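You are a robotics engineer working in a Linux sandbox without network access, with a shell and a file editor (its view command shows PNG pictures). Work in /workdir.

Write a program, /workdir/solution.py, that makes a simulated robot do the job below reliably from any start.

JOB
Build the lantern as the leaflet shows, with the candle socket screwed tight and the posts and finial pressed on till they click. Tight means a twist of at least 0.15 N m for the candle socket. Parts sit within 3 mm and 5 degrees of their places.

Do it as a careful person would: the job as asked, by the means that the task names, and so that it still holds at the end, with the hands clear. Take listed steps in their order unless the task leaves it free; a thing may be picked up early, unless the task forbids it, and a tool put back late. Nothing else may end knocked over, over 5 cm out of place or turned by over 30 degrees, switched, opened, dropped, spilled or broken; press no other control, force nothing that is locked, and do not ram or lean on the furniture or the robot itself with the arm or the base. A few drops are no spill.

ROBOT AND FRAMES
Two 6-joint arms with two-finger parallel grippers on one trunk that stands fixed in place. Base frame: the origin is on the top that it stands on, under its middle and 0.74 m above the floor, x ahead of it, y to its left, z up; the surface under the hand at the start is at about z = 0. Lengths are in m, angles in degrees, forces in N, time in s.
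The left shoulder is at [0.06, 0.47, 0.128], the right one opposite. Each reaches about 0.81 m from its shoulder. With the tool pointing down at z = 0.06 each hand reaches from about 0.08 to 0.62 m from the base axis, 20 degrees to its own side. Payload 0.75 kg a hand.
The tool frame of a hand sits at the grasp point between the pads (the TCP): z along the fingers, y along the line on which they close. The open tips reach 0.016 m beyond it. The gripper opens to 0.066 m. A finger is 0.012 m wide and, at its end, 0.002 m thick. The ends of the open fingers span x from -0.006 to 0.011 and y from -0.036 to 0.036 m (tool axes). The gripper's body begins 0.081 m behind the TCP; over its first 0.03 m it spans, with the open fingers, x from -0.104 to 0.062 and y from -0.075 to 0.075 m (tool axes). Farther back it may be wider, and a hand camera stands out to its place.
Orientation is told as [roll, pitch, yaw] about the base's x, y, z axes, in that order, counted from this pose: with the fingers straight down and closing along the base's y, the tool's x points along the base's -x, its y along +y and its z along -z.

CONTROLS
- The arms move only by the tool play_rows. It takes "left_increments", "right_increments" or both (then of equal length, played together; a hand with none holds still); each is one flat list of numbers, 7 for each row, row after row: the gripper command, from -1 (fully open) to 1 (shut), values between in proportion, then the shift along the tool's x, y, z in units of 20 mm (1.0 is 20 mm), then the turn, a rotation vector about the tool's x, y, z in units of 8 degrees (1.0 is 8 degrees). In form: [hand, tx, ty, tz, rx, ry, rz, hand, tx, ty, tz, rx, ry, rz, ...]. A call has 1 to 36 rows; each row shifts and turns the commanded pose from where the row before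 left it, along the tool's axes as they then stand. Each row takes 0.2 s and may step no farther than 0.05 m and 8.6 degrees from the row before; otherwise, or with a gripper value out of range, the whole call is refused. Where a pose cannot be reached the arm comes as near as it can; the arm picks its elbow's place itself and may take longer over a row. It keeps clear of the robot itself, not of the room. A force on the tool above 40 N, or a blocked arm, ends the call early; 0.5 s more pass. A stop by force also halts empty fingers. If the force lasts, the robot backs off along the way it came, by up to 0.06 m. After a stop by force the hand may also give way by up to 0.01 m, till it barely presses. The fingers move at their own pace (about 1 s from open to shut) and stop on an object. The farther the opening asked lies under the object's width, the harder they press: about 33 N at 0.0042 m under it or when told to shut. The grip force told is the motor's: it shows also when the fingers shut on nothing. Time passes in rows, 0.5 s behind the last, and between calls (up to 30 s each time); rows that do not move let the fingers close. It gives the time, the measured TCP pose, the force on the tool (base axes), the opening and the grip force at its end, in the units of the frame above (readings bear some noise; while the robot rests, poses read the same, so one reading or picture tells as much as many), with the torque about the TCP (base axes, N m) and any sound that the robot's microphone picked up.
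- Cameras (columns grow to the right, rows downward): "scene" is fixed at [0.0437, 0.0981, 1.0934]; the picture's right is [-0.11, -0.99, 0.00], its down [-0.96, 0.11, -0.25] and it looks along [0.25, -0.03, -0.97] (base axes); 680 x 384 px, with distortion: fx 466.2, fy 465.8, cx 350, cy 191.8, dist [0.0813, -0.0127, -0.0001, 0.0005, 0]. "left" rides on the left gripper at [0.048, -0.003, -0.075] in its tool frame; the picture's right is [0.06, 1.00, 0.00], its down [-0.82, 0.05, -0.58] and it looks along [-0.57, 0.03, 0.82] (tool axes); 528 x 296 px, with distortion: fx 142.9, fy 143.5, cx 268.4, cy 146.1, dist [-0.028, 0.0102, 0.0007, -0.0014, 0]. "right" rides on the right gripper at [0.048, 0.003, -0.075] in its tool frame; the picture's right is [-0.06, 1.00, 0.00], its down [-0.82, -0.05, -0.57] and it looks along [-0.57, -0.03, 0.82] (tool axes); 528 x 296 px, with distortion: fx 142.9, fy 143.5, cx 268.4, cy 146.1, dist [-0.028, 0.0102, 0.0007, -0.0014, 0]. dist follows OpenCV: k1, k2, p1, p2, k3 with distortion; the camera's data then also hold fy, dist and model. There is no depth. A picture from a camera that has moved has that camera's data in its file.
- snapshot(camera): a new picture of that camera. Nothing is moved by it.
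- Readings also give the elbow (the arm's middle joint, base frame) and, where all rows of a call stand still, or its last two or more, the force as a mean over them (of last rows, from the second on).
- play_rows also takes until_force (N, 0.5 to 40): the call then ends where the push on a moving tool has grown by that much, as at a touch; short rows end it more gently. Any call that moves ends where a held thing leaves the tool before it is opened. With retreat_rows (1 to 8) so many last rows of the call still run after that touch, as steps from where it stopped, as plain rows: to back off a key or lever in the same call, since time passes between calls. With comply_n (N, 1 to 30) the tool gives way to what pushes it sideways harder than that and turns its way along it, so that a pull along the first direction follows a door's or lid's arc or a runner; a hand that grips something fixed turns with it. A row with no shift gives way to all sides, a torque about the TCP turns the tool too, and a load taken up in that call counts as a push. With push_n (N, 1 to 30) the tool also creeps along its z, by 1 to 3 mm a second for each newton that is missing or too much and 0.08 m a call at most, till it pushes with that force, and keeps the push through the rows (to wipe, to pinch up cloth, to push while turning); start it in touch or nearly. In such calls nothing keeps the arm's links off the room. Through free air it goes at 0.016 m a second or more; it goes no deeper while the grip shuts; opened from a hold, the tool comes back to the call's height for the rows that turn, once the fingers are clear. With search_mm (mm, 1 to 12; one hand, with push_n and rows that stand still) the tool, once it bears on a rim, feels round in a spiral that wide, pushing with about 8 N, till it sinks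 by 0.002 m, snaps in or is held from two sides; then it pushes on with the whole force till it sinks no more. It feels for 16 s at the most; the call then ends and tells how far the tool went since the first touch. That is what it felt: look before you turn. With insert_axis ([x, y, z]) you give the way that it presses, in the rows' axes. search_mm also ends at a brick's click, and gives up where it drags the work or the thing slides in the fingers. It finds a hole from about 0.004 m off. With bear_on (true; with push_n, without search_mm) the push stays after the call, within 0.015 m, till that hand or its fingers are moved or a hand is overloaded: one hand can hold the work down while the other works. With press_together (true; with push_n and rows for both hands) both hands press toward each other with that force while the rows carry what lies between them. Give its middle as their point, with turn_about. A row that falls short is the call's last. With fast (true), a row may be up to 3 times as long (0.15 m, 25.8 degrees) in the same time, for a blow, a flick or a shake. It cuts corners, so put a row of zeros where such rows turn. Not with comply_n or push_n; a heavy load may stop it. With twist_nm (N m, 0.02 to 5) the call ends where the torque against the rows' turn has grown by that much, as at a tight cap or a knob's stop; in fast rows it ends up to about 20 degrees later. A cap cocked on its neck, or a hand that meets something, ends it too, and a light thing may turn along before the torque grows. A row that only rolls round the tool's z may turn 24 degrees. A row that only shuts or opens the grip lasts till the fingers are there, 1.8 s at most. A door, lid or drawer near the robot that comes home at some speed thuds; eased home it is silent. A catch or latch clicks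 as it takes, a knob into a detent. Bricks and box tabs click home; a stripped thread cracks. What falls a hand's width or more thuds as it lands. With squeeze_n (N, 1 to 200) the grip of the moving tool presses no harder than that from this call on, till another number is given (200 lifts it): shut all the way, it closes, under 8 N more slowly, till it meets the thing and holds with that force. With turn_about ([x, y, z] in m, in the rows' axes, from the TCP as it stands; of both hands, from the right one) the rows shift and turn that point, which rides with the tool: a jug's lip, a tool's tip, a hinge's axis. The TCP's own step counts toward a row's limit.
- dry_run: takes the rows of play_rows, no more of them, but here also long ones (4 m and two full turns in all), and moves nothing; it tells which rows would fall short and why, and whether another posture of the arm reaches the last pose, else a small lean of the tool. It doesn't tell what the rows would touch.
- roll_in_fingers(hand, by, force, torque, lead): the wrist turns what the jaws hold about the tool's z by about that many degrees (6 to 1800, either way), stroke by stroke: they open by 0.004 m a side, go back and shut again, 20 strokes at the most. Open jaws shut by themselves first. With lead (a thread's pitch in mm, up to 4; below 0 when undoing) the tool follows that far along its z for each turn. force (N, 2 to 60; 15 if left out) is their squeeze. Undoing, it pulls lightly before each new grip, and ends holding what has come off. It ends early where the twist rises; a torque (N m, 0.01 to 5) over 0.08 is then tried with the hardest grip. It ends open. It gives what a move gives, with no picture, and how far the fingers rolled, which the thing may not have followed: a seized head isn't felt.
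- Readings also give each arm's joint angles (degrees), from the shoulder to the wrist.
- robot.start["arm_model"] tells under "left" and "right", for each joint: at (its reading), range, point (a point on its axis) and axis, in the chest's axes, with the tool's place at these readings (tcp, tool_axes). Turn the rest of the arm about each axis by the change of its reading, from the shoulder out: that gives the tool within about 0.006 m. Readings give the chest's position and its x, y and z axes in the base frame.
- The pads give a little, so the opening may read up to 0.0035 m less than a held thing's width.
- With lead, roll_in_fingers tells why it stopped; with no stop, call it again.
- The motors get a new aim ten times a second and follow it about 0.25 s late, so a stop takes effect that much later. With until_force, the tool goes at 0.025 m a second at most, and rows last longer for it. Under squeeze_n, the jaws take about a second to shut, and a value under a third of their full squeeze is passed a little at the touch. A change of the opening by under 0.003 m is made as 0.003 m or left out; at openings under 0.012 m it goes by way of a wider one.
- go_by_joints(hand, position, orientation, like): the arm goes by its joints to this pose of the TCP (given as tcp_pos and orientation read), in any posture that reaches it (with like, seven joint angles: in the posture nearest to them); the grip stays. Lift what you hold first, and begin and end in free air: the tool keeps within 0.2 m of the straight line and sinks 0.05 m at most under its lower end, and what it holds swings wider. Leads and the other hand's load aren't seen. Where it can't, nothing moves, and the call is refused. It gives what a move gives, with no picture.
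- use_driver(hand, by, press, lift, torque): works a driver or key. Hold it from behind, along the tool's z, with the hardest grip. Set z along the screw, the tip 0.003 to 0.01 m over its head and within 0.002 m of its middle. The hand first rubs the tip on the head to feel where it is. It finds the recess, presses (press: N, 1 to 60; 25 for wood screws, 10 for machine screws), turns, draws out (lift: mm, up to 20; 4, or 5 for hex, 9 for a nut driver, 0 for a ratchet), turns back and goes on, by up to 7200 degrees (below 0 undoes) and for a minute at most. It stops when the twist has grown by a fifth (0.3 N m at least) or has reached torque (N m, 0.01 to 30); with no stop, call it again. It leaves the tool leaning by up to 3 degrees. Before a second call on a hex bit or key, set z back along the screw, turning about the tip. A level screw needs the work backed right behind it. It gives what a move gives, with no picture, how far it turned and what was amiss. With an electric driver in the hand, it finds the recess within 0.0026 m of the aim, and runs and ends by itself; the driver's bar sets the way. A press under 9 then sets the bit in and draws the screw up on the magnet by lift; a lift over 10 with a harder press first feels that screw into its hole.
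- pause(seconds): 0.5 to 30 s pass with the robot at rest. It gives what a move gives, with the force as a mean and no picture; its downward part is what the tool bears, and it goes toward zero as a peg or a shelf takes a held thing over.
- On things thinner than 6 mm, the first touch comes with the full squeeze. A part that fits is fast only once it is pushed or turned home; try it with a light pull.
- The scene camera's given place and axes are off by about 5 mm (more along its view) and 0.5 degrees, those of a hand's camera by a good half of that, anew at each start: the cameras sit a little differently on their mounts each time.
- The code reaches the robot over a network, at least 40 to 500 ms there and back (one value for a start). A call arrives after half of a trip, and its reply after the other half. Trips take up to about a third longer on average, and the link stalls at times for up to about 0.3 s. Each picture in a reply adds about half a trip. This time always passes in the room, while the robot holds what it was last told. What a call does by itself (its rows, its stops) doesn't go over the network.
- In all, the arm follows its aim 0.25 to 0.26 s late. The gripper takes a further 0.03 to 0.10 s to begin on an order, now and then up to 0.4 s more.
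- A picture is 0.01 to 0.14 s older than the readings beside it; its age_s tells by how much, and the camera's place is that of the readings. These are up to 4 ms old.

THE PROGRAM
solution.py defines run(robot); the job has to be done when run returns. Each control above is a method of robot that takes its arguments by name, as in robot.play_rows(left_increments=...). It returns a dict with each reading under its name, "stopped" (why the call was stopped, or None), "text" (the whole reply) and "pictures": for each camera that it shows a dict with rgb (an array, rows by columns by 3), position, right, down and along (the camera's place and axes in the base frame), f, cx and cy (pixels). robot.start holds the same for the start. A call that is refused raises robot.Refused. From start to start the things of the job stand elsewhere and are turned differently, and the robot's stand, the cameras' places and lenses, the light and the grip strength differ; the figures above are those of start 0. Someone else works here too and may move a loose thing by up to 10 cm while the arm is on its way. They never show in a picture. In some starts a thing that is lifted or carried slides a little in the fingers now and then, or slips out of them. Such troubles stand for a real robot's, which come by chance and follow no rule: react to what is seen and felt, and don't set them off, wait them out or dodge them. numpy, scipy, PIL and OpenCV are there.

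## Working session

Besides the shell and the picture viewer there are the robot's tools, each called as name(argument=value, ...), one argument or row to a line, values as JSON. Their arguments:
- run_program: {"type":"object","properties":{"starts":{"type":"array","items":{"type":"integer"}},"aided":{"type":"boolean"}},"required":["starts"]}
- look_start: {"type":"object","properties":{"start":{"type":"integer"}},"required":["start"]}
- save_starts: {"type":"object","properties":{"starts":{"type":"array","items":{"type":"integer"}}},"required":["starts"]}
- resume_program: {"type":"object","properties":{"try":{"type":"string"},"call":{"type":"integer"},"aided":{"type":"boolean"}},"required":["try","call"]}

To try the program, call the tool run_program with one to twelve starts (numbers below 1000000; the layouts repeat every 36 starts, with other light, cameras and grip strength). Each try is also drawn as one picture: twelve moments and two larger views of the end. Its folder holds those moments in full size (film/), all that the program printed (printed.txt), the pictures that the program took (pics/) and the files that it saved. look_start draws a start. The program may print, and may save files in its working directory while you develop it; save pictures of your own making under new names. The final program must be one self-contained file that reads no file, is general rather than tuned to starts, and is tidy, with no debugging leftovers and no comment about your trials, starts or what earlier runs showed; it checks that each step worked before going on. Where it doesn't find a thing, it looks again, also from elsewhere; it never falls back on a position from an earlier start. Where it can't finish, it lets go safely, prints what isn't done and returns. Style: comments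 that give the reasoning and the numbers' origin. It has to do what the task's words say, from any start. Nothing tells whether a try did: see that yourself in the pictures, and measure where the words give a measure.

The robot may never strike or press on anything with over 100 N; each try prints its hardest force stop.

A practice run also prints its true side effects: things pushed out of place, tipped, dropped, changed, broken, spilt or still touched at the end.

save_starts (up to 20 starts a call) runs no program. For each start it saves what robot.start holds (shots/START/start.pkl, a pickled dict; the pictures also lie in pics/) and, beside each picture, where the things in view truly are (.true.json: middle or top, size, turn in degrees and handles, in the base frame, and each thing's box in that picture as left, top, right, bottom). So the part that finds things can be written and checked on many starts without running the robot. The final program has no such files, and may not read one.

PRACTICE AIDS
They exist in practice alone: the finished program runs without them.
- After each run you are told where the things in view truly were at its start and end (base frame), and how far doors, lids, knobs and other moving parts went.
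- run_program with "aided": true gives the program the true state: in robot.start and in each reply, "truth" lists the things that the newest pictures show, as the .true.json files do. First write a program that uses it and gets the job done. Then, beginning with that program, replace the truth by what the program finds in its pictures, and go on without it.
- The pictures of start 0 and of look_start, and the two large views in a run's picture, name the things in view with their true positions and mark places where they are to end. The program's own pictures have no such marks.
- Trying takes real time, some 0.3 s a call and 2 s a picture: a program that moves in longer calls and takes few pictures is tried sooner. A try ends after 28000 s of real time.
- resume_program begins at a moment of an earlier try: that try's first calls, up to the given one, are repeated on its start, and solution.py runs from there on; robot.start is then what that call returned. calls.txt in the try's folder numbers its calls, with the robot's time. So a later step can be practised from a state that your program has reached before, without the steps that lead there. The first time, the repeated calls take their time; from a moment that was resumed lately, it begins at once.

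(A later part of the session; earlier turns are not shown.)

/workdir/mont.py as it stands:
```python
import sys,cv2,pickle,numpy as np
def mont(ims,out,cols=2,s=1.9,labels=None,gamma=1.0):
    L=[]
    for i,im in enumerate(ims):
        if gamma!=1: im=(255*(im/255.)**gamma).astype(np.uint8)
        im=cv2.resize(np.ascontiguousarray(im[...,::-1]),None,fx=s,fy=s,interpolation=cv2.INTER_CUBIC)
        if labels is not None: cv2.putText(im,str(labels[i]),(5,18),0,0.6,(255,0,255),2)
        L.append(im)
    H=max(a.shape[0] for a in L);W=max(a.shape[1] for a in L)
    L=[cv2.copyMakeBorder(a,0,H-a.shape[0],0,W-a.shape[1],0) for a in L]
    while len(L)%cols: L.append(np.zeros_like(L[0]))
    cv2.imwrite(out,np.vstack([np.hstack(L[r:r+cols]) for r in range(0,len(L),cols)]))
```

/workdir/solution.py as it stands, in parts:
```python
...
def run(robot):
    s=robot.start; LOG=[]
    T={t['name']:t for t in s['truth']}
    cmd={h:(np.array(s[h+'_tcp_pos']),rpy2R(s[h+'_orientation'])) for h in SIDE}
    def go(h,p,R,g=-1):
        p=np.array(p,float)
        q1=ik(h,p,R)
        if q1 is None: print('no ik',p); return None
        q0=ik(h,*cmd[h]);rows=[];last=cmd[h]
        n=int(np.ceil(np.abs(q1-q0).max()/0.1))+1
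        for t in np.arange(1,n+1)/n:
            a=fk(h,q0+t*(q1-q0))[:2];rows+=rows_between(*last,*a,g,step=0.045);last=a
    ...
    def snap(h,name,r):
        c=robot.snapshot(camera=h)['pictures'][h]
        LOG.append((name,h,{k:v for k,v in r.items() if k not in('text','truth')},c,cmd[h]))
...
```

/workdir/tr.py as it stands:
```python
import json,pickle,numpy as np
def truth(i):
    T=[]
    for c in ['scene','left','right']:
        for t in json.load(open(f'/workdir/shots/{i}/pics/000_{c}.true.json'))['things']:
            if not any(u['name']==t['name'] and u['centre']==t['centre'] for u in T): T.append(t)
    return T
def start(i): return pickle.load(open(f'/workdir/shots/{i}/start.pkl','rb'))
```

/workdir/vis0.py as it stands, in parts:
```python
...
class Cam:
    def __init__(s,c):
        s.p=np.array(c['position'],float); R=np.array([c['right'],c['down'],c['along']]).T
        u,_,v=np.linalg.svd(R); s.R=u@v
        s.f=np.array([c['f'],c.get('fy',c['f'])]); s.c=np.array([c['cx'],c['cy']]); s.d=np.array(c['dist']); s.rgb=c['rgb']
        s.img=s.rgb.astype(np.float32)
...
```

View /workdir/v/a.png

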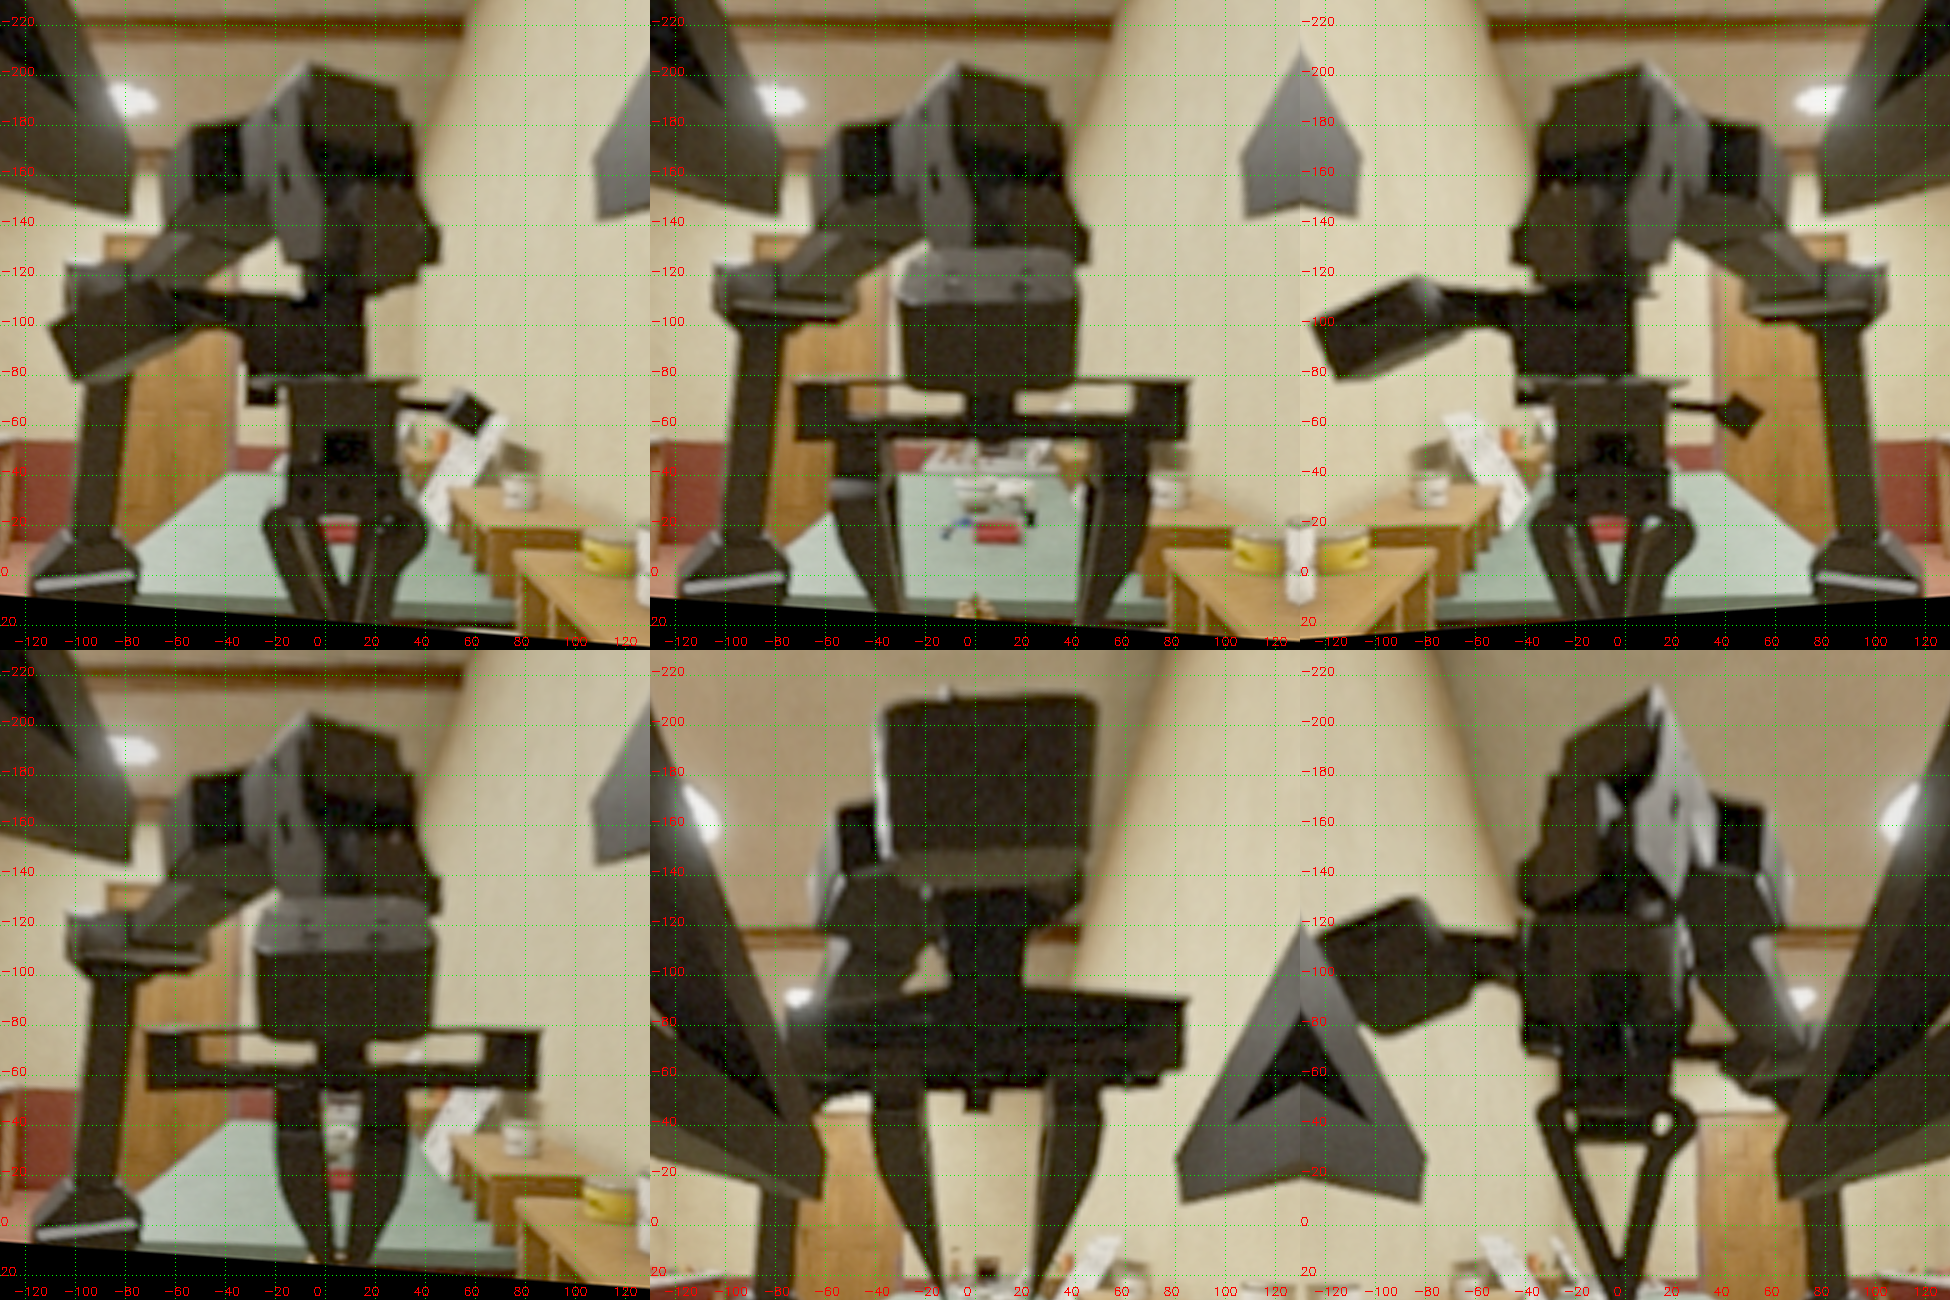

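```bash
cd /workdir; mkdir -p src
cat > src/10_kin.py <<'E'
"""Builds the leaflet's lantern with two arms.

The parts are found by laying their outlines over the pictures. One Kalman filter holds the places
of all parts together with the errors of the arms' readings, so every picture also calibrates the
arm that took it. Each part is then taken with a grip that reaches both the part and its place
clear of everything else, lined up by eye, set down by feel, and checked.

Poses are 4 x 4 matrices. Lengths are in m and angles in radians unless a name says otherwise.
"""
import itertools

import cv2
import numpy as np
from scipy.spatial import ConvexHull
from scipy.spatial.transform import Rotation

MM = 0.001
DEG = np.pi / 180
UP = np.array([0.0, 0.0, 1.0])
HANDS = ("left", "right")


class Trouble(Exception):
    """A step did not work; the text says what was seen or felt."""


# ---------------------------------------------------------------------------------- poses

def pose(position=(0, 0, 0), axes=None):
    result = np.eye(4)
    result[:3, 3] = position
    if axes is not None:
        result[:3, :3] = axes
    return result


def turn(axis, angle):
    """Rotation about axis 0, 1 or 2; an array of angles gives a stack of matrices."""
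    angle = np.asarray(angle, float)
    i, j = (axis + 1) % 3, (axis + 2) % 3
    result = np.zeros(angle.shape + (3, 3))
    result[..., axis, axis] = 1
    result[..., i, i] = result[..., j, j] = np.cos(angle)
    result[..., j, i] = np.sin(angle)
    result[..., i, j] = -np.sin(angle)
    return result


def spin(vector):
    return Rotation.from_rotvec(vector).as_matrix()


def spin_of(axes):
    return Rotation.from_matrix(axes).as_rotvec()


def inverse(frame):
    return pose(-frame[:3, 3] @ frame[:3, :3], frame[:3, :3].T)


def carry(frame, points):
    return np.asarray(points) @ frame[:3, :3].T + frame[:3, 3]


def nudged(frame, twist):
    """The frame shifted by twist[:3] and turned about its own origin by twist[3:]."""
    return pose(frame[:3, 3] + twist[:3], spin(twist[3:]) @ frame[:3, :3])


def shifted(frame, by):
    return pose(frame[:3, 3] + by, frame[:3, :3])


def lever(offset):
    """Turns the twist of a frame into that of a point fixed to it at this offset."""
    result = np.eye(6)
    result[:3, 3:] = np.cross(offset, np.eye(3))
    return result


def both(axes):
    return np.kron(np.eye(2), axes)


def unit(vector):
    return vector / (np.linalg.norm(vector, axis=-1, keepdims=True) + 1e-12)


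def heading(vector):
    return np.arctan2(vector[1], vector[0])


def angle_between(a, b):
    return np.arccos(np.clip(unit(a) @ unit(b), -1, 1))


# ---------------------------------------------------------------------------------- the arms

# The tool's axes at orientation [0, 0, 0]: fingers down, hand camera on the robot's side.
FINGERS_DOWN = np.diag([-1.0, 1.0, -1.0])
# Link lengths and joint ranges as robot.start["arm_model"] gives them; its third joint is fixed
# and left out. The two arms count their first, fourth and last joint in opposite senses.
SHOULDER = {"left": np.array([0.06, 0.47, 0.128]), "right": np.array([0.06, -0.47, 0.128])}
SENSE = {"left": -1.0, "right": 1.0}
UPPER_ARM = np.array([0.0596, 0.0, 0.300])
FOREARM, WRIST_TO_TCP = 0.300, 0.1997
# The ranges are narrowed by a few degrees, the size of the readings' error. A straight elbow
# (11 degrees) and a straight wrist (0) are kept away from, as rows cannot steer through them.
JOINT_LOW = np.array([-150, -95, 26, -165, 14, -170]) * DEG
JOINT_HIGH = np.array([150, 66, 168, 165, 121, 170]) * DEG


def links(hand, joints):
    """Poses of the upper arm, the forearm and the tool, for one row of joints or many."""
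    q = np.moveaxis(np.asarray(joints), -1, 0)
    sense = SENSE[hand]
    upper = turn(2, sense * q[0]) @ turn(1, q[1])
    fore = upper @ turn(1, q[2])
    tool = fore @ turn(2, sense * q[3]) @ turn(1, q[4]) @ turn(2, sense * q[5])
    elbow = SHOULDER[hand] + upper @ UPPER_ARM
    tcp = elbow + FOREARM * fore[..., 2] + WRIST_TO_TCP * tool[..., 2]
    frames = np.zeros((3,) + q.shape[1:] + (4, 4))
    frames[..., 3, 3] = 1
    for frame, axes, at in zip(frames, (upper, fore, tool), (SHOULDER[hand], elbow, tcp)):
        frame[..., :3, :3], frame[..., :3, 3] = axes, at
    return frames


def forward(hand, joints):
    return links(hand, joints)[2]


def jacobian(hand, joints):
    frames = forward(hand, joints + np.vstack([np.zeros(6), 1e-6 * np.eye(6)]))
    return np.hstack([frames[1:, :3, 3] - frames[0, :3, 3],
                      spin_of(frames[1:, :3, :3] @ frames[0, :3, :3].T)]).T / 1e-6


def solve(hand, tool):
    """Joints for a tool pose, elbow up and wrist bent down; ranges are not checked."""
    wrist = tool[:3, 3] - WRIST_TO_TCP * tool[:3, 2] - SHOULDER[hand]
    upper, kink = np.linalg.norm(UPPER_ARM), np.arctan2(UPPER_ARM[0], UPPER_ARM[2])
    bend = np.arccos(np.clip((wrist @ wrist - upper**2 - FOREARM**2) / (2 * upper * FOREARM), -1, 1))
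    lean = (np.arctan2(np.hypot(*wrist[:2]), wrist[2])
            - np.arctan2(FOREARM * np.sin(bend), upper + FOREARM * np.cos(bend)))
    rest = (turn(2, heading(wrist)) @ turn(1, lean + bend)).T @ tool[:3, :3]
    sense = SENSE[hand]
    return np.array([sense * heading(wrist), lean - kink, bend + kink,
                     sense * np.arctan2(rest[1, 2], rest[0, 2]), np.arccos(np.clip(rest[2, 2], -1, 1)),
                     sense * np.arctan2(rest[2, 1], -rest[2, 0])])


def joint_room(joints):
    """How far the joint nearest to the end of its range is from it; below 0 is out of reach."""
    return np.minimum(joints - JOINT_LOW, JOINT_HIGH - joints).min(axis=-1)


def tool_axes(towards, lean):
    """Fingers leaning from straight down towards a heading. They close square to that heading,
    and the hand camera is on the side that they lean away from (for a lean below 0, on top)."""
    return turn(2, towards) @ turn(1, -lean) @ FINGERS_DOWN


E
cat > src/20_shapes.py <<'E'
# ---------------------------------------------------------------------------------- shapes

class Shape:
    """Convex pieces, each of one material. Sizes are given in mm."""

    def __init__(self, creases=False):
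        self.creases = creases      # whether edges within one material show well enough to use
        self.planes, self.materials, self.corners = [], [], []
        self.lines, self.rings, self.cones = [], [], []
        self.bulk = []              # upright boxes (middle, half sizes) for keeping clear

    def piece(self, material, corners):
        corners = np.asarray(corners, float) * MM
        planes = ConvexHull(corners).equations
        self.planes.append(planes[np.unique(planes.round(5), axis=0, return_index=True)[1]])
        self.materials.append(MATERIALS.index(material))
        self.corners.append(corners)
        self.radius = np.linalg.norm(np.vstack(self.corners), axis=1).max()
        return self

    def box(self, material, half, low, high, at=(0, 0), top=None):
        """A block, or with the half sizes of its top a stump of a pyramid."""
        signs = np.array([(1, 1), (-1, 1), (-1, -1), (1, -1)])
        foot = np.c_[signs * half + at, [low] * 4]
        head = np.c_[signs * (half if top is None else top) + at, [high] * 4]
        self.lines += list(zip(head * MM, np.roll(head, 1, 0) * MM))
        if high - low > 0.5:        # anything thinner is a mark on a face: a hole or a groove
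            self.lines += list(zip(foot * MM, np.roll(foot, 1, 0) * MM)) + list(zip(foot * MM, head * MM))
        return self.piece(material, np.vstack([foot, head]))

    def lathe(self, material, profile, at=(0, 0)):
        """A turned piece from (radius, height) pairs, bottom up."""
        around = np.arange(16) * np.pi / 8
        for (r0, z0), (r1, z1) in zip(profile, profile[1:]):
            if z1 > z0:
                self.piece(material, [(at[0] + r * np.cos(a), at[1] + r * np.sin(a), z)
                                      for r, z in ((r0, z0), (r1, z1)) for a in around])
            if z1 - z0 > 0.5:
                self.cones.append(np.array([*at, r0, z0, r1, z1]) * MM)
        flat = profile[-1][1] - profile[0][1] <= 0.5
        self.rings += [np.array([*at, r, z]) * MM for r, z in profile[-1 if flat else 0:]]
        return self

    def fills(self, half, low, high, at=(0, 0)):
        self.bulk.append(np.array([*at, (low + high) / 2, *np.broadcast_to(half, 2), (high - low) / 2]) * MM)
        return self

    def outline(self, eye, step):
        """Points about a step apart on all edges as seen from the eye, with their directions."""
        lines = list(self.lines)
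        for x, y, r0, z0, r1, z1 in self.cones:
            off = eye[:2] - (x, y)
            cosine = (r0 + (r1 - r0) * (eye[2] - z0) / (z1 - z0)) / (np.hypot(*off) + 1e-9)
            if abs(cosine) < 1:
                for a in heading(off) + np.arccos(cosine) * np.array([1, -1]):
                    lines.append([np.array([x + r * np.cos(a), y + r * np.sin(a), z])
                                  for r, z in ((r0, z0), (r1, z1))])
        points, directions = [], []
        for a, b in lines:
            count = int(np.clip(np.linalg.norm(b - a) / step, 1, 40))
            points.append(a + (np.arange(count)[:, None] + 0.75) / (count + 0.5) * (b - a))
            directions.append(np.tile(unit(b - a), (count, 1)))
        for x, y, r, z in self.rings:
            count = int(np.clip(2 * np.pi * r / step, 6, 90))
            a = np.arange(count) * 2 * np.pi / count
            points.append(np.c_[x + r * np.cos(a), y + r * np.sin(a), np.full(count, z)])
            directions.append(np.c_[-np.sin(a), np.cos(a), np.zeros(count)])
        return np.vstack(points), np.vstack(directions)

    def cast(self, eye, rays, shrink=0.0):
        """Distance along each ray to the first piece (infinite for none), and its material."""
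        depth, material = np.full(len(rays), np.inf), np.zeros(len(rays), int)
        for planes, kind in zip(self.planes, self.materials):
            height = planes[:, :3] @ eye + planes[:, 3] + shrink
            slope = rays @ planes[:, :3].T
            crossing = -height / np.where(np.abs(slope) < 1e-9, 1e-9, slope)
            enter = np.where(slope < -1e-9, crossing, 0).max(axis=1)
            leave = np.where(slope < -1e-9, np.inf, crossing).min(axis=1)
            hit = (enter < leave) & (enter < depth)
            depth[hit], material[hit] = enter[hit], kind
        return depth, material


# How each material looks: mean and spread of log green, log red/green and log green/blue, with
# the table's own colour taken off. "mixed" is print or glass; "robot" is never trusted as a backdrop.
PALETTE = {
    "table": ((0.00, 0.00, 0.00), (0.22, 0.03, 0.07)),
    "mahogany": ((-1.10, 0.52, 0.14), (0.30, 0.13, 0.13)),
    "hole": ((-2.20, 0.15, 0.00), (0.30, 0.20, 0.20)),
    "pine": ((-0.30, 0.22, 0.36), (0.28, 0.05, 0.12)),
    "groove": ((-1.10, 0.28, 0.45), (0.35, 0.10, 0.20)),
    "oak": ((-0.55, 0.32, 0.32), (0.35, 0.07, 0.14)),
    "brass": ((-0.50, 0.28, 0.70), (0.45, 0.10, 0.25)),
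    "tin": ((-0.20, 0.02, -0.04), (0.45, 0.05, 0.10)),
    "wax": ((0.05, 0.00, -0.02), (0.22, 0.03, 0.08)),
    "red": ((-1.45, 1.35, -0.05), (0.35, 0.30, 0.15)),
    "green": ((-0.45, -0.75, 0.75), (0.30, 0.22, 0.22)),
    "blue": ((-0.90, -0.40, -0.85), (0.30, 0.15, 0.20)),
    "yellow": ((-0.20, 0.17, 1.25), (0.25, 0.06, 0.30)),
    "shelf": ((-0.70, 0.38, 0.65), (0.45, 0.08, 0.20)),
    "paper": ((0.05, -0.01, -0.14), (0.20, 0.03, 0.05)),
    "finger": ((-1.60, 0.00, -0.10), (0.35, 0.10, 0.15)),
    "mixed": ((-0.50, 0.10, 0.10), (0.70, 0.50, 0.50)),
    "robot": ((0.00, 0.00, 0.00), (9.00, 9.00, 9.00)),
}
MATERIALS = list(PALETTE)

# The parts, measured in the hand cameras' pictures. Each stands upright on its origin, as it does
# in the lantern, except that a post's origin is at its shoulder, over the tenon.
BASE_TOP, POST_OFFSET = 36 * MM, 55 * MM
CORNERS = ((1, 1), (-1, 1), (-1, -1), (1, -1))


def base_shape(step=17.5, top=36, stud=3.0, tip=48.5):
    shape = Shape().box("mahogany", 78, step, top).box("mixed", 84, 0, step - 3).box("mahogany", 84, step - 3, step)
    for x, y in CORNERS:
        shape.box("hole", 7.25, top, top + 0.05, at=(55 * x, 55 * y))
    return shape.lathe("brass", [(stud, top), (stud, tip), (1.5, 52)]).fills(84, 0, 36).fills(3, 36, 52)


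def dish_shape(foot=26, rim=28, high=12):
    return Shape(creases=True).lathe("tin", [(foot, 0), (rim, high)]).fills(26, 0, 12)


def socket_shape(stem=9, neck=16, shoulder=19, cup=14.5, high=39):
    shape = Shape().lathe("brass", [(stem, 0), (stem, neck), (cup, shoulder), (cup, high)])
    return shape.lathe("groove", [(10.5, high), (10.5, high + 0.05)]).fills(14, 0, 39)


def candle_shape(radius=10, high=55):
    return Shape(creases=True).lathe("wax", [(radius, 0), (radius, high)]).fills(10, 0, 61)


def post_shape(half=11.5, high=130, peg=4.0, tip=141, groove=2.6):
    shape = Shape(creases=True).box("pine", half, 0, high).box("pine", 6.5, -14, 0)
    shape.box("groove", (half + 0.05, groove), 0.1, high - 8).box("groove", (groove, half + 0.05), 0.1, high - 8)
    return shape.lathe("pine", [(peg, high), (peg, high + 5), (1.5, tip)]).fills(11.5, -14, 141)


def pane_shape(colour, half=48, thick=2, high=128, border=11):
    shape = Shape().box("mixed", (half - border, 0.6), border, high - border)
    for side in (1, -1):
        shape.box(colour, (border / 2, thick), 0, high, at=(side * (half - border / 2), 0))
    shape.box(colour, (half - border, thick), 0, border).box(colour, (half - border, thick), high - border, high)
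    return shape.fills((48, 2), 0, 128)


def frame_shape(outer=72, inner=40, high=13, hole=5):
    shape = Shape()
    middle, bar = (outer + inner) / 2, (outer - inner) / 2
    for side in (1, -1):
        for half, at in (((outer, bar), (0, side * middle)), ((bar, inner), (side * middle, 0))):
            shape.box("mahogany", half, 0, high, at).fills(half, 0, high, at)
    for x, y in CORNERS:
        shape.lathe("hole", [(hole, high), (hole, high + 0.05)], at=(55 * x, 55 * y))
    return shape


def roof_shape(eaves=66, low=6, ridge=15, high=45, chimney=14, cap=65, pin=3, lip=38):
    shape = Shape(creases=True).box("tin", eaves, low, high, top=ridge).box("tin", lip, 0, low)
    shape.lathe("tin", [(chimney, high), (chimney, cap)]).lathe("brass", [(pin, cap), (pin, 75), (1.2, 79)])
    return shape.fills(66, 0, 18).fills(48, 18, 32).fills(30, 32, 45).fills(13, 45, 79)


def finial_shape(collar=10.5, neck=10, belly=14, waist=20, upper=11, shoulder=29, crown=3, high=34):
    profile = [(collar, 0), (collar, neck), (belly, waist), (upper, shoulder), (crown, high)]
    return Shape().lathe("red", profile).fills(13, 0, 34)


def holder_shape(long=104, wide=24, step=8, high=24):
    return Shape().box("oak", (108, 30), 0, step).box("oak", (long, wide), step, high).fills((108, 30), 0, 24)


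def rack_shape(step=8, high=34, cheek=5.0, half=36):
    shape = Shape().box("oak", (40, 90), 0, step)
    for slot, side in itertools.product(PANE_SLOTS, (1, -1)):
        shape.box("oak", (half, cheek / 2), step, high, at=(0, slot / MM + side * (2.5 + cheek / 2)))
    return shape.fills((40, 90), 0, 34)


# Where the posts stand along their holder's x and the panes along their rack's y.
POST_SLOTS = np.array([-84, -28, 28, 84]) * MM
PANE_SLOTS = np.array([-67.5, -22.5, 22.5, 67.5]) * MM


def finger_shape(width, tip=16, near=5.5, far=-4, root=-28, flare=5, slope=25, side=27):
    """The two fingers' sharp edges in the tool frame, which show where the hand camera sits."""
    shape = Shape()
    for s in (1, -1):
        def at(x, y, z):
            return np.array([x, s * (width / MM / 2 + y), z])
        a, b, c, d = at(near, 0, tip), at(far, 0, tip), at(root, flare, -55), at(side, slope, -40)
        shape.piece("finger", [a, b, c, d, at(near, 1.5, tip), at(far, 1.5, tip), at(root, slope, -55)])
        shape.lines += [(a * MM, b * MM), (b * MM, (b + 0.85 * (c - b)) * MM),
                        (at(near, 1.5, tip) * MM, (0.4 * at(near, 1.5, tip) + 0.6 * d) * MM)]
    return shape


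def hand_shape(width):
    """What the hand hides, with a millimetre or two to spare."""
    shape = Shape()
    for s in (1, -1):
        for sections in (((17.5, -5.5, 7, -0.7, 4), (-40, -25, 20, -0.7, 27), (-58, -33, 22, -0.7, 28)),
                         ((-38, -30, 22, 2, 27), (-47, -33, 29.5, 2, 27.5), (-57, -33, 29.5, 2, 27.5),
                          (-80, -33, 20, 2, 28))):
            shape.piece("robot", [(x, s * (width / MM / 2 + y), z) for z, x0, x1, y0, y1 in sections
                                  for x in (x0, x1) for y in (y0, y1)])
    shape.box("robot", (28, 80), -98, -74, at=(-6, 0)).box("robot", (44, 44), -225, -95)
    return shape.box("robot", (40, 30), -138, -88, at=(-80, 0))


def limb_shapes():
    """Upper arm and forearm, each in its own frame, stout enough to cover their motors."""
    upper = Shape().box("robot", (35, 55), -30, 320).box("robot", (60, 55), 260, 345, at=(35, 0))
    return upper, Shape().box("robot", (35, 55), -30, 90).box("robot", (30, 30), 90, 210).box("robot", (40, 45), 200, 335)


def stand_shape():
    """The arms' feet and the pole between them, in the base frame."""
    shape = Shape().lathe("robot", [(58, 0), (58, 30), (40, 90)]).fills(50, 0, 90)
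    shape.piece("robot", [(x + dx, y, z) for x, z in ((0, 60), (-40, 600)) for dx in (-24, 24) for y in (-24, 24)])
    for y in (470, -470):
        shape.lathe("robot", [(105, 0), (105, 15), (70, 15), (60, 130)], at=(60, y))
        shape.box("robot", (60, 45), 0, 50, at=(-60, y)).fills(95, 0, 15, at=(60, y)).fills(60, 0, 150, at=(60, y))
    return shape.fills((40, 25), 90, 700, at=(-15, 0))


E
cat > src/30_vision.py <<'E'
# ---------------------------------------------------------------------------------- pictures

class Picture:
    def __init__(self, camera, data):
        self.camera = camera
        left, _, right = np.linalg.svd(np.array([data["right"], data["down"], data["along"]]).T)
        self.given = pose(data["position"], left @ right)
        self.focal = np.array([data["f"], data.get("fy", data["f"])])
        self.centre = np.array([data["cx"], data["cy"]])
        self.dist = np.array(data.get("dist", [0] * 5), float)
        self.rgb = np.asarray(data["rgb"], np.float32)
        self.size = np.array(self.rgb.shape[1::-1])
        self.tint = self.tints(0.6)

    def tints(self, blur):
        """The three colour measures of the palette. Their steps across an edge do not depend on the
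        light's strength or cast; the 12 keeps the grain of dark pixels from counting as colour."""
        r, g, b = np.moveaxis(np.log(cv2.GaussianBlur(self.rgb, (0, 0), blur) + 12), 2, 0)
        return np.dstack([g, r - g, g - b])

    def pixels(self, points):
        """Where points given in the camera's frame show."""
        x, y = np.moveaxis(points[..., :2] / np.maximum(points[..., 2:], 1e-3), -1, 0)
        r2 = np.minimum(x * x + y * y, 6)
        k1, k2, p1, p2, k3 = self.dist
        gain = 1 + r2 * (k1 + r2 * (k2 + r2 * k3))
        return np.stack([x * gain + 2 * p1 * x * y + p2 * (r2 + 2 * x * x),
                         y * gain + p1 * (r2 + 2 * y * y) + 2 * p2 * x * y], -1) * self.focal + self.centre

    def rays(self, pixels):
        """Unit directions of pixels, in the camera's frame."""
        matrix = np.array([[self.focal[0], 0, self.centre[0]], [0, self.focal[1], self.centre[1]], [0, 0, 1]])
        flat = cv2.undistortPointsIter(np.asarray(pixels, float).reshape(-1, 1, 2), matrix, self.dist,
                                       None, None, (cv2.TERM_CRITERIA_COUNT, 12, 0)).reshape(-1, 2)
        return unit(np.c_[flat, np.ones(len(flat))])

    def inside(self, pixels, margin=4):
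        return ((pixels > margin) & (pixels < self.size - 1 - margin)).all(axis=-1)


def sample(image, pixels, mode=cv2.INTER_LINEAR):
    """Values of an image at a two-dimensional array of pixels."""
    return cv2.remap(image, pixels.astype(np.float32), None, mode, borderMode=cv2.BORDER_REPLICATE)


def step_tests():
    """For each pair of materials, the weights that turn the colour step between them into 1 and no
    step into 0 (Fisher's discriminant), and whether the two differ enough to tell its sign."""
    mean, spread = (np.array([entry[i] for entry in PALETTE.values()]) for i in (0, 1))
    step = mean[:, None] - mean[None]
    variance = spread[:, None] ** 2 + spread[None] ** 2
    distinct = (step**2 / variance).sum(axis=2)
    return step / variance / np.maximum(distinct, 1e-6)[..., None], distinct > 1.6**2


STEP_WEIGHTS, STEP_SIGNED = step_tests()


def first_hits(scene, eye, rays, shrink=0.0):
    """Distance to and material of what each ray meets first among (shape, pose) pairs."""
    depth, material = np.full(len(rays), np.inf), np.zeros(len(rays), int)
    for shape, frame in scene:
        offset = frame[:3, 3] - eye
        near = np.flatnonzero(np.linalg.norm(np.cross(rays, offset), axis=1) < shape.radius)
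        if len(near):
            d, m = shape.cast(-offset @ frame[:3, :3], rays[near] @ frame[:3, :3], shrink)
            closer = d < depth[near]
            depth[near[closer]], material[near[closer]] = d[closer], m[closer]
    return depth, material


class Edges:
    """The edges of one shape that a picture should show, with the colour step expected at each."""
    SIDE = 1.25     # px to either side of an edge at which its colours are read: just past the blur

    def __init__(self, picture, camera, shape, frame, scene):
        self.picture = picture
        eye = camera[:3, 3]
        step = 2.5 * max(np.linalg.norm(frame[:3, 3] - eye) - shape.radius / 2, 0.07) / picture.focal[0]
        self.local, self.along = shape.outline(carry(inverse(frame), eye), step)
        self.index = np.arange(len(self.local))
        self.project(camera, frame)
        self.keep(picture.inside(self.pixel) & (self.seen[:, 2] > 0.015) & (self.stretch > 0.25))
        if len(self):
            rays = carry(frame, self.local) - eye
            self.keep(first_hits(scene, eye, unit(rays), 0.3 * MM)[0] > np.linalg.norm(rays, axis=1))
        self.signed, self.weights = np.zeros(len(self), bool), np.zeros((len(self), 3))
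        self.crease = self.signed
        if len(self):
            sides = np.vstack([self.pixel + self.SIDE * self.normal, self.pixel - self.SIDE * self.normal])
            a, b = first_hits(scene, eye, picture.rays(sides) @ camera[:3, :3].T)[1].reshape(2, -1)
            self.signed, self.weights, self.crease = STEP_SIGNED[a, b], STEP_WEIGHTS[a, b], a == b
            self.between = np.c_[a, b]
            own = np.isin(self.between, shape.materials).any(axis=1)
            robot, mixed = (self.between == MATERIALS.index(name) for name in ("robot", "mixed"))
            blurred = mixed.any(axis=1) & np.isin(self.between, shape.materials + [0]).all(axis=1)
            self.keep(own & ~robot.any(axis=1) & ~blurred & (shape.creases | ~self.crease))

    def __len__(self):
        return len(self.local)

    def keep(self, which):
        for name, value in list(vars(self).items()):
            if isinstance(value, np.ndarray):
                setattr(self, name, value[which])

    def project(self, camera, frame):
        """Pixels and normals of the edges, and how the pixels move with a twist of the shape."""
        relative = inverse(camera) @ frame
        self.seen = carry(relative, self.local)
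        self.pixel = self.picture.pixels(self.seen)
        slope = np.stack([self.picture.pixels(self.seen + 1e-5 * axis) - self.pixel
                          for axis in camera[:3, :3]], axis=2) / 1e-5
        arm = self.local @ frame[:3, :3].T
        self.motion = np.concatenate([slope, np.cross(arm[:, None], slope)], axis=2)
        tangent = np.einsum("nij,nj->ni", slope, self.along @ frame[:3, :3].T)
        self.stretch = np.linalg.norm(tangent, axis=1) * self.seen[:, 2] / self.picture.focal[0]
        self.normal = unit(tangent)[:, ::-1] * (-1, 1)

    def response(self, tint, pixels, side):
        """How much of the expected step shows (1 is all) for rows of trial pixels, one per edge."""
        step = sample(tint, pixels + side * self.normal) - sample(tint, pixels - side * self.normal)
        # Where the sign is unknown, a step of a fifth in brightness or a tenth in hue counts in full.
        plain = np.linalg.norm(step * (5, 10, 8), axis=2)
        return np.where(self.signed, (step * self.weights).sum(axis=2), plain)

    def score(self, tint, pixels, side):
        full = np.where(self.signed, 1.0, np.where(self.crease, 0.3, 0.7))
        return np.clip(self.response(tint, pixels, side), -0.3, 1) @ full / full.sum()

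    def measure(self, reach):
        """Offset in px of each edge along its normal, to a fraction of a pixel, and the trust in it."""
        offsets = np.arange(-reach - 0.75, reach + 0.76, 0.25)
        line = self.pixel + offsets[:, None, None] * self.normal
        across = 0.7 * self.normal[:, ::-1] * (1, -1)
        colour = sum(sample(self.picture.rgb, line + k * across, cv2.INTER_CUBIC) for k in (-1, 0, 1)) / 3
        slope = np.linalg.norm(colour[4:] - colour[:-4], axis=2)
        peak = (slope[1:-1] >= slope[:-2]) & (slope[1:-1] > slope[2:])
        offsets = offsets[3:-3]
        trust = np.clip(self.response(self.picture.tint, line[3:-3], self.SIDE) / 0.6, 0, 1) * peak
        trust *= np.clip(slope[1:-1] / 8, 0, 1)     # the grain alone makes slopes of 2 to 4 levels
        best = (trust * np.sqrt(slope[1:-1]) * np.exp(-(offsets[:, None] / reach) ** 2)).argmax(axis=0)
        each = np.arange(len(self))
        before, top, after = (slope[best + k, each] for k in range(3))
        fine = 0.125 * (before - after) / np.minimum(before - 2 * top + after, -1e-6)
        return offsets[best] + np.clip(fine, -0.2, 0.2), trust[best, each]


# ---------------------------------------------------------------------------------- what is where

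class Body:
    """A thing with a pose relative to its parent: the table (None), a hand, or another body."""

    def __init__(self, name, shape, block):
        self.name, self.shape, self.block = name, shape, block
        self.parent, self.local = None, None        # no pose until it is found


class World:
    """A Kalman filter over the poses of the things and the errors of arms and cameras."""
    # Joint offsets that turn the hand by the told 2 to 6 degrees; the wrist's are the largest.
    OFFSET = np.array([1.0, 0.8, 0.8, 2.2, 1.5, 2.2]) * DEG
    # What fixed offsets do not explain (sag and play); it is forgotten as the arm moves on.
    PLAY = np.array([0.7 * MM] * 3 + [0.2 * DEG] * 3)
    MOUNT = np.array([3 * MM] * 3 + [0.3 * DEG] * 3)
    SCENE = np.array([5 * MM, 5 * MM, 10 * MM] + [0.5 * DEG] * 3)

    def __init__(self, start):
        self.state, self.spread = np.zeros(0), np.zeros((0, 0))
        self.bodies = {}
        self.random = np.random.default_rng(0)
        self.offset, self.play, self.mount, self.seat, self.joints, self.width = ({} for _ in range(6))
        for hand in HANDS:
            self.offset[hand], self.play[hand], self.mount[hand] = map(self.grow, (self.OFFSET, self.PLAY, self.MOUNT))
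            self.seat[hand] = inverse(read_pose(start, hand)) @ Picture(hand, start["pictures"][hand]).given
            self.joints[hand] = solve(hand, read_pose(start, hand))
            self.width[hand] = start[hand + "_width"]
        self.mount["scene"] = self.grow(self.SCENE)
        self.seat["scene"] = Picture("scene", start["pictures"]["scene"]).given
        self.stand, self.limbs = stand_shape(), limb_shapes()

    def grow(self, sigma):
        count = len(self.state)
        self.state, self.spread = np.pad(self.state, (0, 6)), np.pad(self.spread, (0, 6))
        self.spread[count:, count:] = np.diag(np.square(sigma))
        return slice(count, count + 6)

    def add(self, name, shape):
        self.bodies[name] = Body(name, shape, self.grow(np.zeros(6)))
        return self.bodies[name]

    def put(self, body, local, sigma, parent=None):
        """Starts a body's pose afresh."""
        body.local, body.parent = local, parent
        self.spread[body.block], self.spread[:, body.block] = 0, 0
        self.loosen(body, sigma)

    def loosen(self, body, sigma):
        self.spread[body.block, body.block] += np.diag(np.square(sigma))

    def read_joints(self, hand, joints):
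        kept = np.exp(-np.abs(joints - self.joints[hand]).sum() / (40 * DEG))
        self.joints[hand], block = joints, self.play[hand]
        self.state[block] *= kept
        self.spread[block] *= kept
        self.spread[:, block] *= kept
        self.spread[block, block] += np.diag(self.PLAY**2) * (1 - kept**2)

    def locate(self, thing):
        """True pose of a body, a hand's tool or the table, and how it twists with the state."""
        slopes = np.zeros((6, len(self.state)))
        if thing is None:
            return np.eye(4), slopes
        if thing in HANDS:
            joints = self.joints[thing] + self.state[self.offset[thing]]
            slopes[:, self.offset[thing]], slopes[:, self.play[thing]] = jacobian(thing, joints), np.eye(6)
            return nudged(forward(thing, joints), self.state[self.play[thing]]), slopes
        return self.riding(thing.parent, thing.local, thing.block)

    def riding(self, parent, local, block):
        carrier, slopes = self.locate(parent)
        frame = carrier @ local
        slopes = lever(frame[:3, 3] - carrier[:3, 3]) @ slopes
        slopes[:, block] += both(carrier[:3, :3])
        return frame, slopes

    def camera(self, name):
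        block = self.mount[name]
        return self.riding(name if name in HANDS else None, nudged(self.seat[name], self.state[block]), block)

    def pose(self, thing):
        return self.locate(thing)[0]

    def relative(self, thing, other):
        """Slopes of one (pose, slopes) pair's twist against another's, in the base frame's axes."""
        return thing[1] - lever(thing[0][:3, 3] - other[0][:3, 3]) @ other[1]

    def hand_over(self, body, parent, sigma):
        """Gives a body a new parent where it now is; sigma is how far it may shift as that happens."""
        own, carrier = self.locate(body), self.locate(parent)
        change = np.eye(len(self.state))
        change[body.block] = both(carrier[0][:3, :3].T) @ self.relative(own, carrier)
        self.spread = change @ self.spread @ change.T
        body.local, body.parent = inverse(carrier[0]) @ own[0], parent
        self.loosen(body, sigma)

    def correct(self, change):
        self.state += change
        for body in self.bodies.values():
            if body.local is not None:
                body.local = nudged(body.local, change[body.block])

    def joints_for(self, hand, tool):
        """The joint readings at which the tool truly has this pose."""
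        return solve(hand, nudged(tool, -self.state[self.play[hand]])) - self.state[self.offset[hand]]

    def scene(self, robot=True):
        """All that can hide something, as (shape, pose) pairs."""
        things = [(body.shape, self.pose(body)) for body in self.bodies.values()
                  if body.local is not None and body.shape is not None]
        for hand in HANDS if robot else ():
            upper, fore, _ = links(hand, self.joints[hand] + self.state[self.offset[hand]])
            things += [(hand_shape(self.width[hand]), self.pose(hand)), *zip(self.limbs, (upper, fore))]
        return things + [(self.stand, np.eye(4))]

    def search(self, edges, covariance):
        """The twist within the uncertainty at which the edges match best. Wide steps on a blurred
        picture come first, then ever finer ones round the best trials."""
        values, vectors = np.linalg.eigh(covariance)
        root = vectors * np.sqrt(np.maximum(values, 0))
        motion = edges.motion @ root
        wander = np.sqrt(np.square(motion).sum(axis=(1, 2)).mean())
        if wander < 0.7:
            return np.zeros(6)
        best, scale = np.zeros((1, 6)), 1.3
        while True:
            count = int(np.clip(60 * wander**2, 300, 5000)) if len(best) == 1 else 500
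            trials = best[np.arange(count) % len(best)] + scale * self.random.normal(size=(count, 6))
            trials = np.vstack([best, trials])
            coarse = scale * wander > 3
            tint = edges.picture.tints(1.2) if coarse else edges.picture.tint
            pixels = edges.pixel + np.einsum("nij,tj->tni", motion, trials)
            merit = edges.score(tint, pixels, 2.0 if coarse else edges.SIDE) - 0.004 * np.square(trials).sum(axis=1)
            best = trials[np.argsort(-merit)[:10]]
            scale *= 0.5
            if scale * wander < 0.3:
                return root @ best[0]

    def observe(self, picture, body, scene=None, least=0.55):
        """Fits a body's edges to a picture and, if they match, lets the filter learn from it.
        Returns the share of edges that matched, or None if too little of the body is in view."""
        def view():
            camera, own = self.camera(picture.camera), self.locate(body)
            return camera[0], own[0], self.relative(own, camera)

        def visible(camera, frame):
            things = self.scene() if scene is None else scene
            return Edges(picture, camera, body.shape, frame, things)

        camera, frame, slopes = view()
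        edges = visible(camera, frame)
        if np.sum(~edges.crease) < 10:
            return None
        saved = self.state.copy(), [other.local for other in self.bodies.values()]
        covariance = slopes @ self.spread @ slopes.T + 1e-13 * np.eye(6)
        edges.keep(self.random.permutation(len(edges))[:150])
        total = self.spread @ slopes.T @ np.linalg.solve(covariance, self.search(edges, covariance))
        self.correct(total)
        camera, frame, slopes = view()
        edges = visible(camera, frame)
        share = 0.0
        for reach in (2.5, 2.0, 1.5, 1.5) if np.sum(~edges.crease) >= 10 else ():
            offset, trust = edges.measure(reach)
            rows = np.einsum("ni,nij->nj", edges.normal, edges.motion)
            covariance = slopes @ self.spread @ slopes.T + 1e-13 * np.eye(6)
            # One edge point is good to 0.3 px, but neighbours err alike: 40 of them count at most.
            trust = trust * np.where(edges.crease, 0.4, 1)
            weight = trust / 0.3**2 / max(1, trust.sum() / 40)
            twist = np.zeros(6)
            for _ in range(4):
                robust = weight / (1 + ((offset - rows @ twist) / (0.25 * reach)) ** 2)
                information = rows.T @ (robust[:, None] * rows)
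                pull = np.linalg.solve(np.eye(6) + information @ covariance,
                                       rows.T @ (robust * (offset + rows @ slopes @ total)))
                twist = covariance @ pull - slopes @ total
            change = self.spread @ slopes.T @ pull - total
            total = total + change
            self.correct(change)
            share = np.mean(((np.abs(offset - rows @ twist) < 0.8) & (trust > 0.35))[~edges.crease])
            camera, frame, slopes = view()
            edges.project(camera, frame)
        # A fit over 6 sigma from what was known is taken for a false match.
        if share < least or pull @ covariance @ pull > 36:
            self.state = saved[0]
            for other, local in zip(self.bodies.values(), saved[1]):
                other.local = local
            return min(share, 0.99 * least)
        gain = self.spread @ slopes.T
        self.spread = self.spread - gain @ np.linalg.solve(np.eye(6) + information @ covariance, information) @ gain.T
        self.spread = (self.spread + self.spread.T) / 2
        return share


def read_pose(reply, hand):
    axes = Rotation.from_euler("xyz", reply[hand + "_orientation"], degrees=True).as_matrix()
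    return pose(reply[hand + "_tcp_pos"], axes @ FINGERS_DOWN)


E
cat > dev_env.py <<'E'
import glob as _g, pickle, sys, time
for _f in sorted(_g.glob('/workdir/src/[0-9]*.py')): exec(compile(open(_f).read(),_f,'exec'))
from mont import mont
from tr import truth,start
np.set_printoptions(linewidth=200,suppress=True,precision=4)
def draw(W,pic,bodies,s=3,crop=None,gamma=0.8,scene=None,flip=True,box=False):
    im=cv2.resize((255*(pic.rgb/255.)**gamma).astype(np.uint8),None,fx=s,fy=s,interpolation=cv2.INTER_CUBIC)
    allp=[]
    for b in bodies:
        if b.local is None: continue
        e=Edges(pic,W.camera(pic.camera)[0],b.shape,W.pose(b),scene or W.scene())
        for u,sg,cr in zip(e.pixel,e.signed,e.crease):
            cv2.circle(im,tuple(np.round(((u+0.5)*s-0.5)*8).astype(int)),9,(0,255,0) if sg else (0,255,255) if cr else (255,0,255),-1,cv2.LINE_AA,3);allp.append(u)
    if box and allp:
        c=(np.min(allp,0)+np.max(allp,0))/2;x0,y0=np.clip(c-box/2,0,pic.size-box).astype(int);crop=(x0,y0,x0+box,y0+box)
    if crop: im=im[crop[1]*s:crop[3]*s,crop[0]*s:crop[2]*s]
    return im[::-1,::-1] if flip and pic.camera!='scene' else im
E
python3 - <<'E'
from dev_env import *
for n in ['candle socket','roof finial']:
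    print([ (t['centre'][2],t['yaw'],t['tilt'],t['size'],t['foot_top_z']) for i in range(4) for t in truth(i) if t['name']==n])
for i in (4,8,9,21,32):
    T={t['name']:t for t in truth(i)};r=T['pane holder'];R=turn(2,r['yaw']*DEG)
    print([(n[:3],np.round((np.array(T[n]['centre'])-r['centre'])@R*1e3,1).tolist(),T[n]['tilt']) for n in T if n.endswith('pane')])
for i in (0,1,2,13):
    T=truth(i);r=[t for t in T if t['name']=='post holder'][0];R=turn(2,r['yaw']*DEG)
    print([np.round((np.array(t['centre'])-r['centre'])@R*1e3,1).tolist() for t in T if t['name']=='grooved post'])
E
```

```text
[(0.015, 117.0, 90, [0.029, 0.029, 0.039], [0.0, 0.029]), (0.015, 112.0, 90, [0.029, 0.029, 0.039], [0.0, 0.029]), (0.015, -16.0, 90, [0.029, 0.029, 0.039], [0.0, 0.029]), (0.015, -158.0, 90, [0.029, 0.029, 0.039], [0.0, 0.029])]
[(0.013, -59.0, 82, [0.028, 0.028, 0.034], [-0.003, 0.029]), (0.013, 133.0, 82, [0.028, 0.028, 0.034], [-0.003, 0.029]), (0.013, 156.0, 82, [0.028, 0.028, 0.034], [-0.003, 0.029]), (0.013, 92.0, 82, [0.028, 0.028, 0.034], [-0.003, 0.029])]
[('blu', [0.0, -20.2, 55.0], 1), ('yel', [0.3, 69.3, 55.0], 1), ('red', [0.0, 23.9, 55.0], 1), ('gre', [0.6, -68.8, 55.0], 1)]
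[('blu', [0.3, -20.6, 55.0], 1), ('yel', [0.0, 69.4, 55.0], 1), ('red', [-0.2, 23.8, 55.0], 1), ('gre', [-0.0, -69.4, 55.0], 1)]
[('blu', [-0.0, -21.0, 55.0], 1), ('yel', [0.0, 69.0, 55.0], 1), ('red', [0.0, 24.0, 55.0], 1), ('gre', [-0.0, -69.0, 55.0], 1)]
[('blu', [0.3, -20.6, 55.0], 1), ('yel', [-0.1, 69.1, 55.0], 1), ('red', [-0.1, 23.8, 55.0], 1), ('gre', [1.1, -69.5, 55.0], 1)]
[('blu', [-0.5, -21.4, 55.0], 1), ('yel', [0.2, 68.4, 55.0], 1), ('red', [-0.1, 23.5, 55.0], 1), ('gre', [-0.4, -69.4, 55.0], 1)]
[[-84.6, 0.9, 76.0], [-27.9, 0.2, 76.0], [27.9, -0.2, 76.0], [83.7, -0.7, 76.0]]
[[-84.2, -0.1, 76.0], [-28.1, -0.0, 76.0], [28.1, 0.0, 76.0], [84.1, -0.9, 76.0]]
[[-84.3, -0.3, 76.0], [-28.1, -0.4, 76.0], [28.2, -0.5, 76.0], [84.3, 0.3, 76.0]]
[[-84.4, -0.4, 76.0], [-27.6, -0.7, 76.0], [27.9, -0.3, 76.0], [83.4, 0.2, 76.0]]
```

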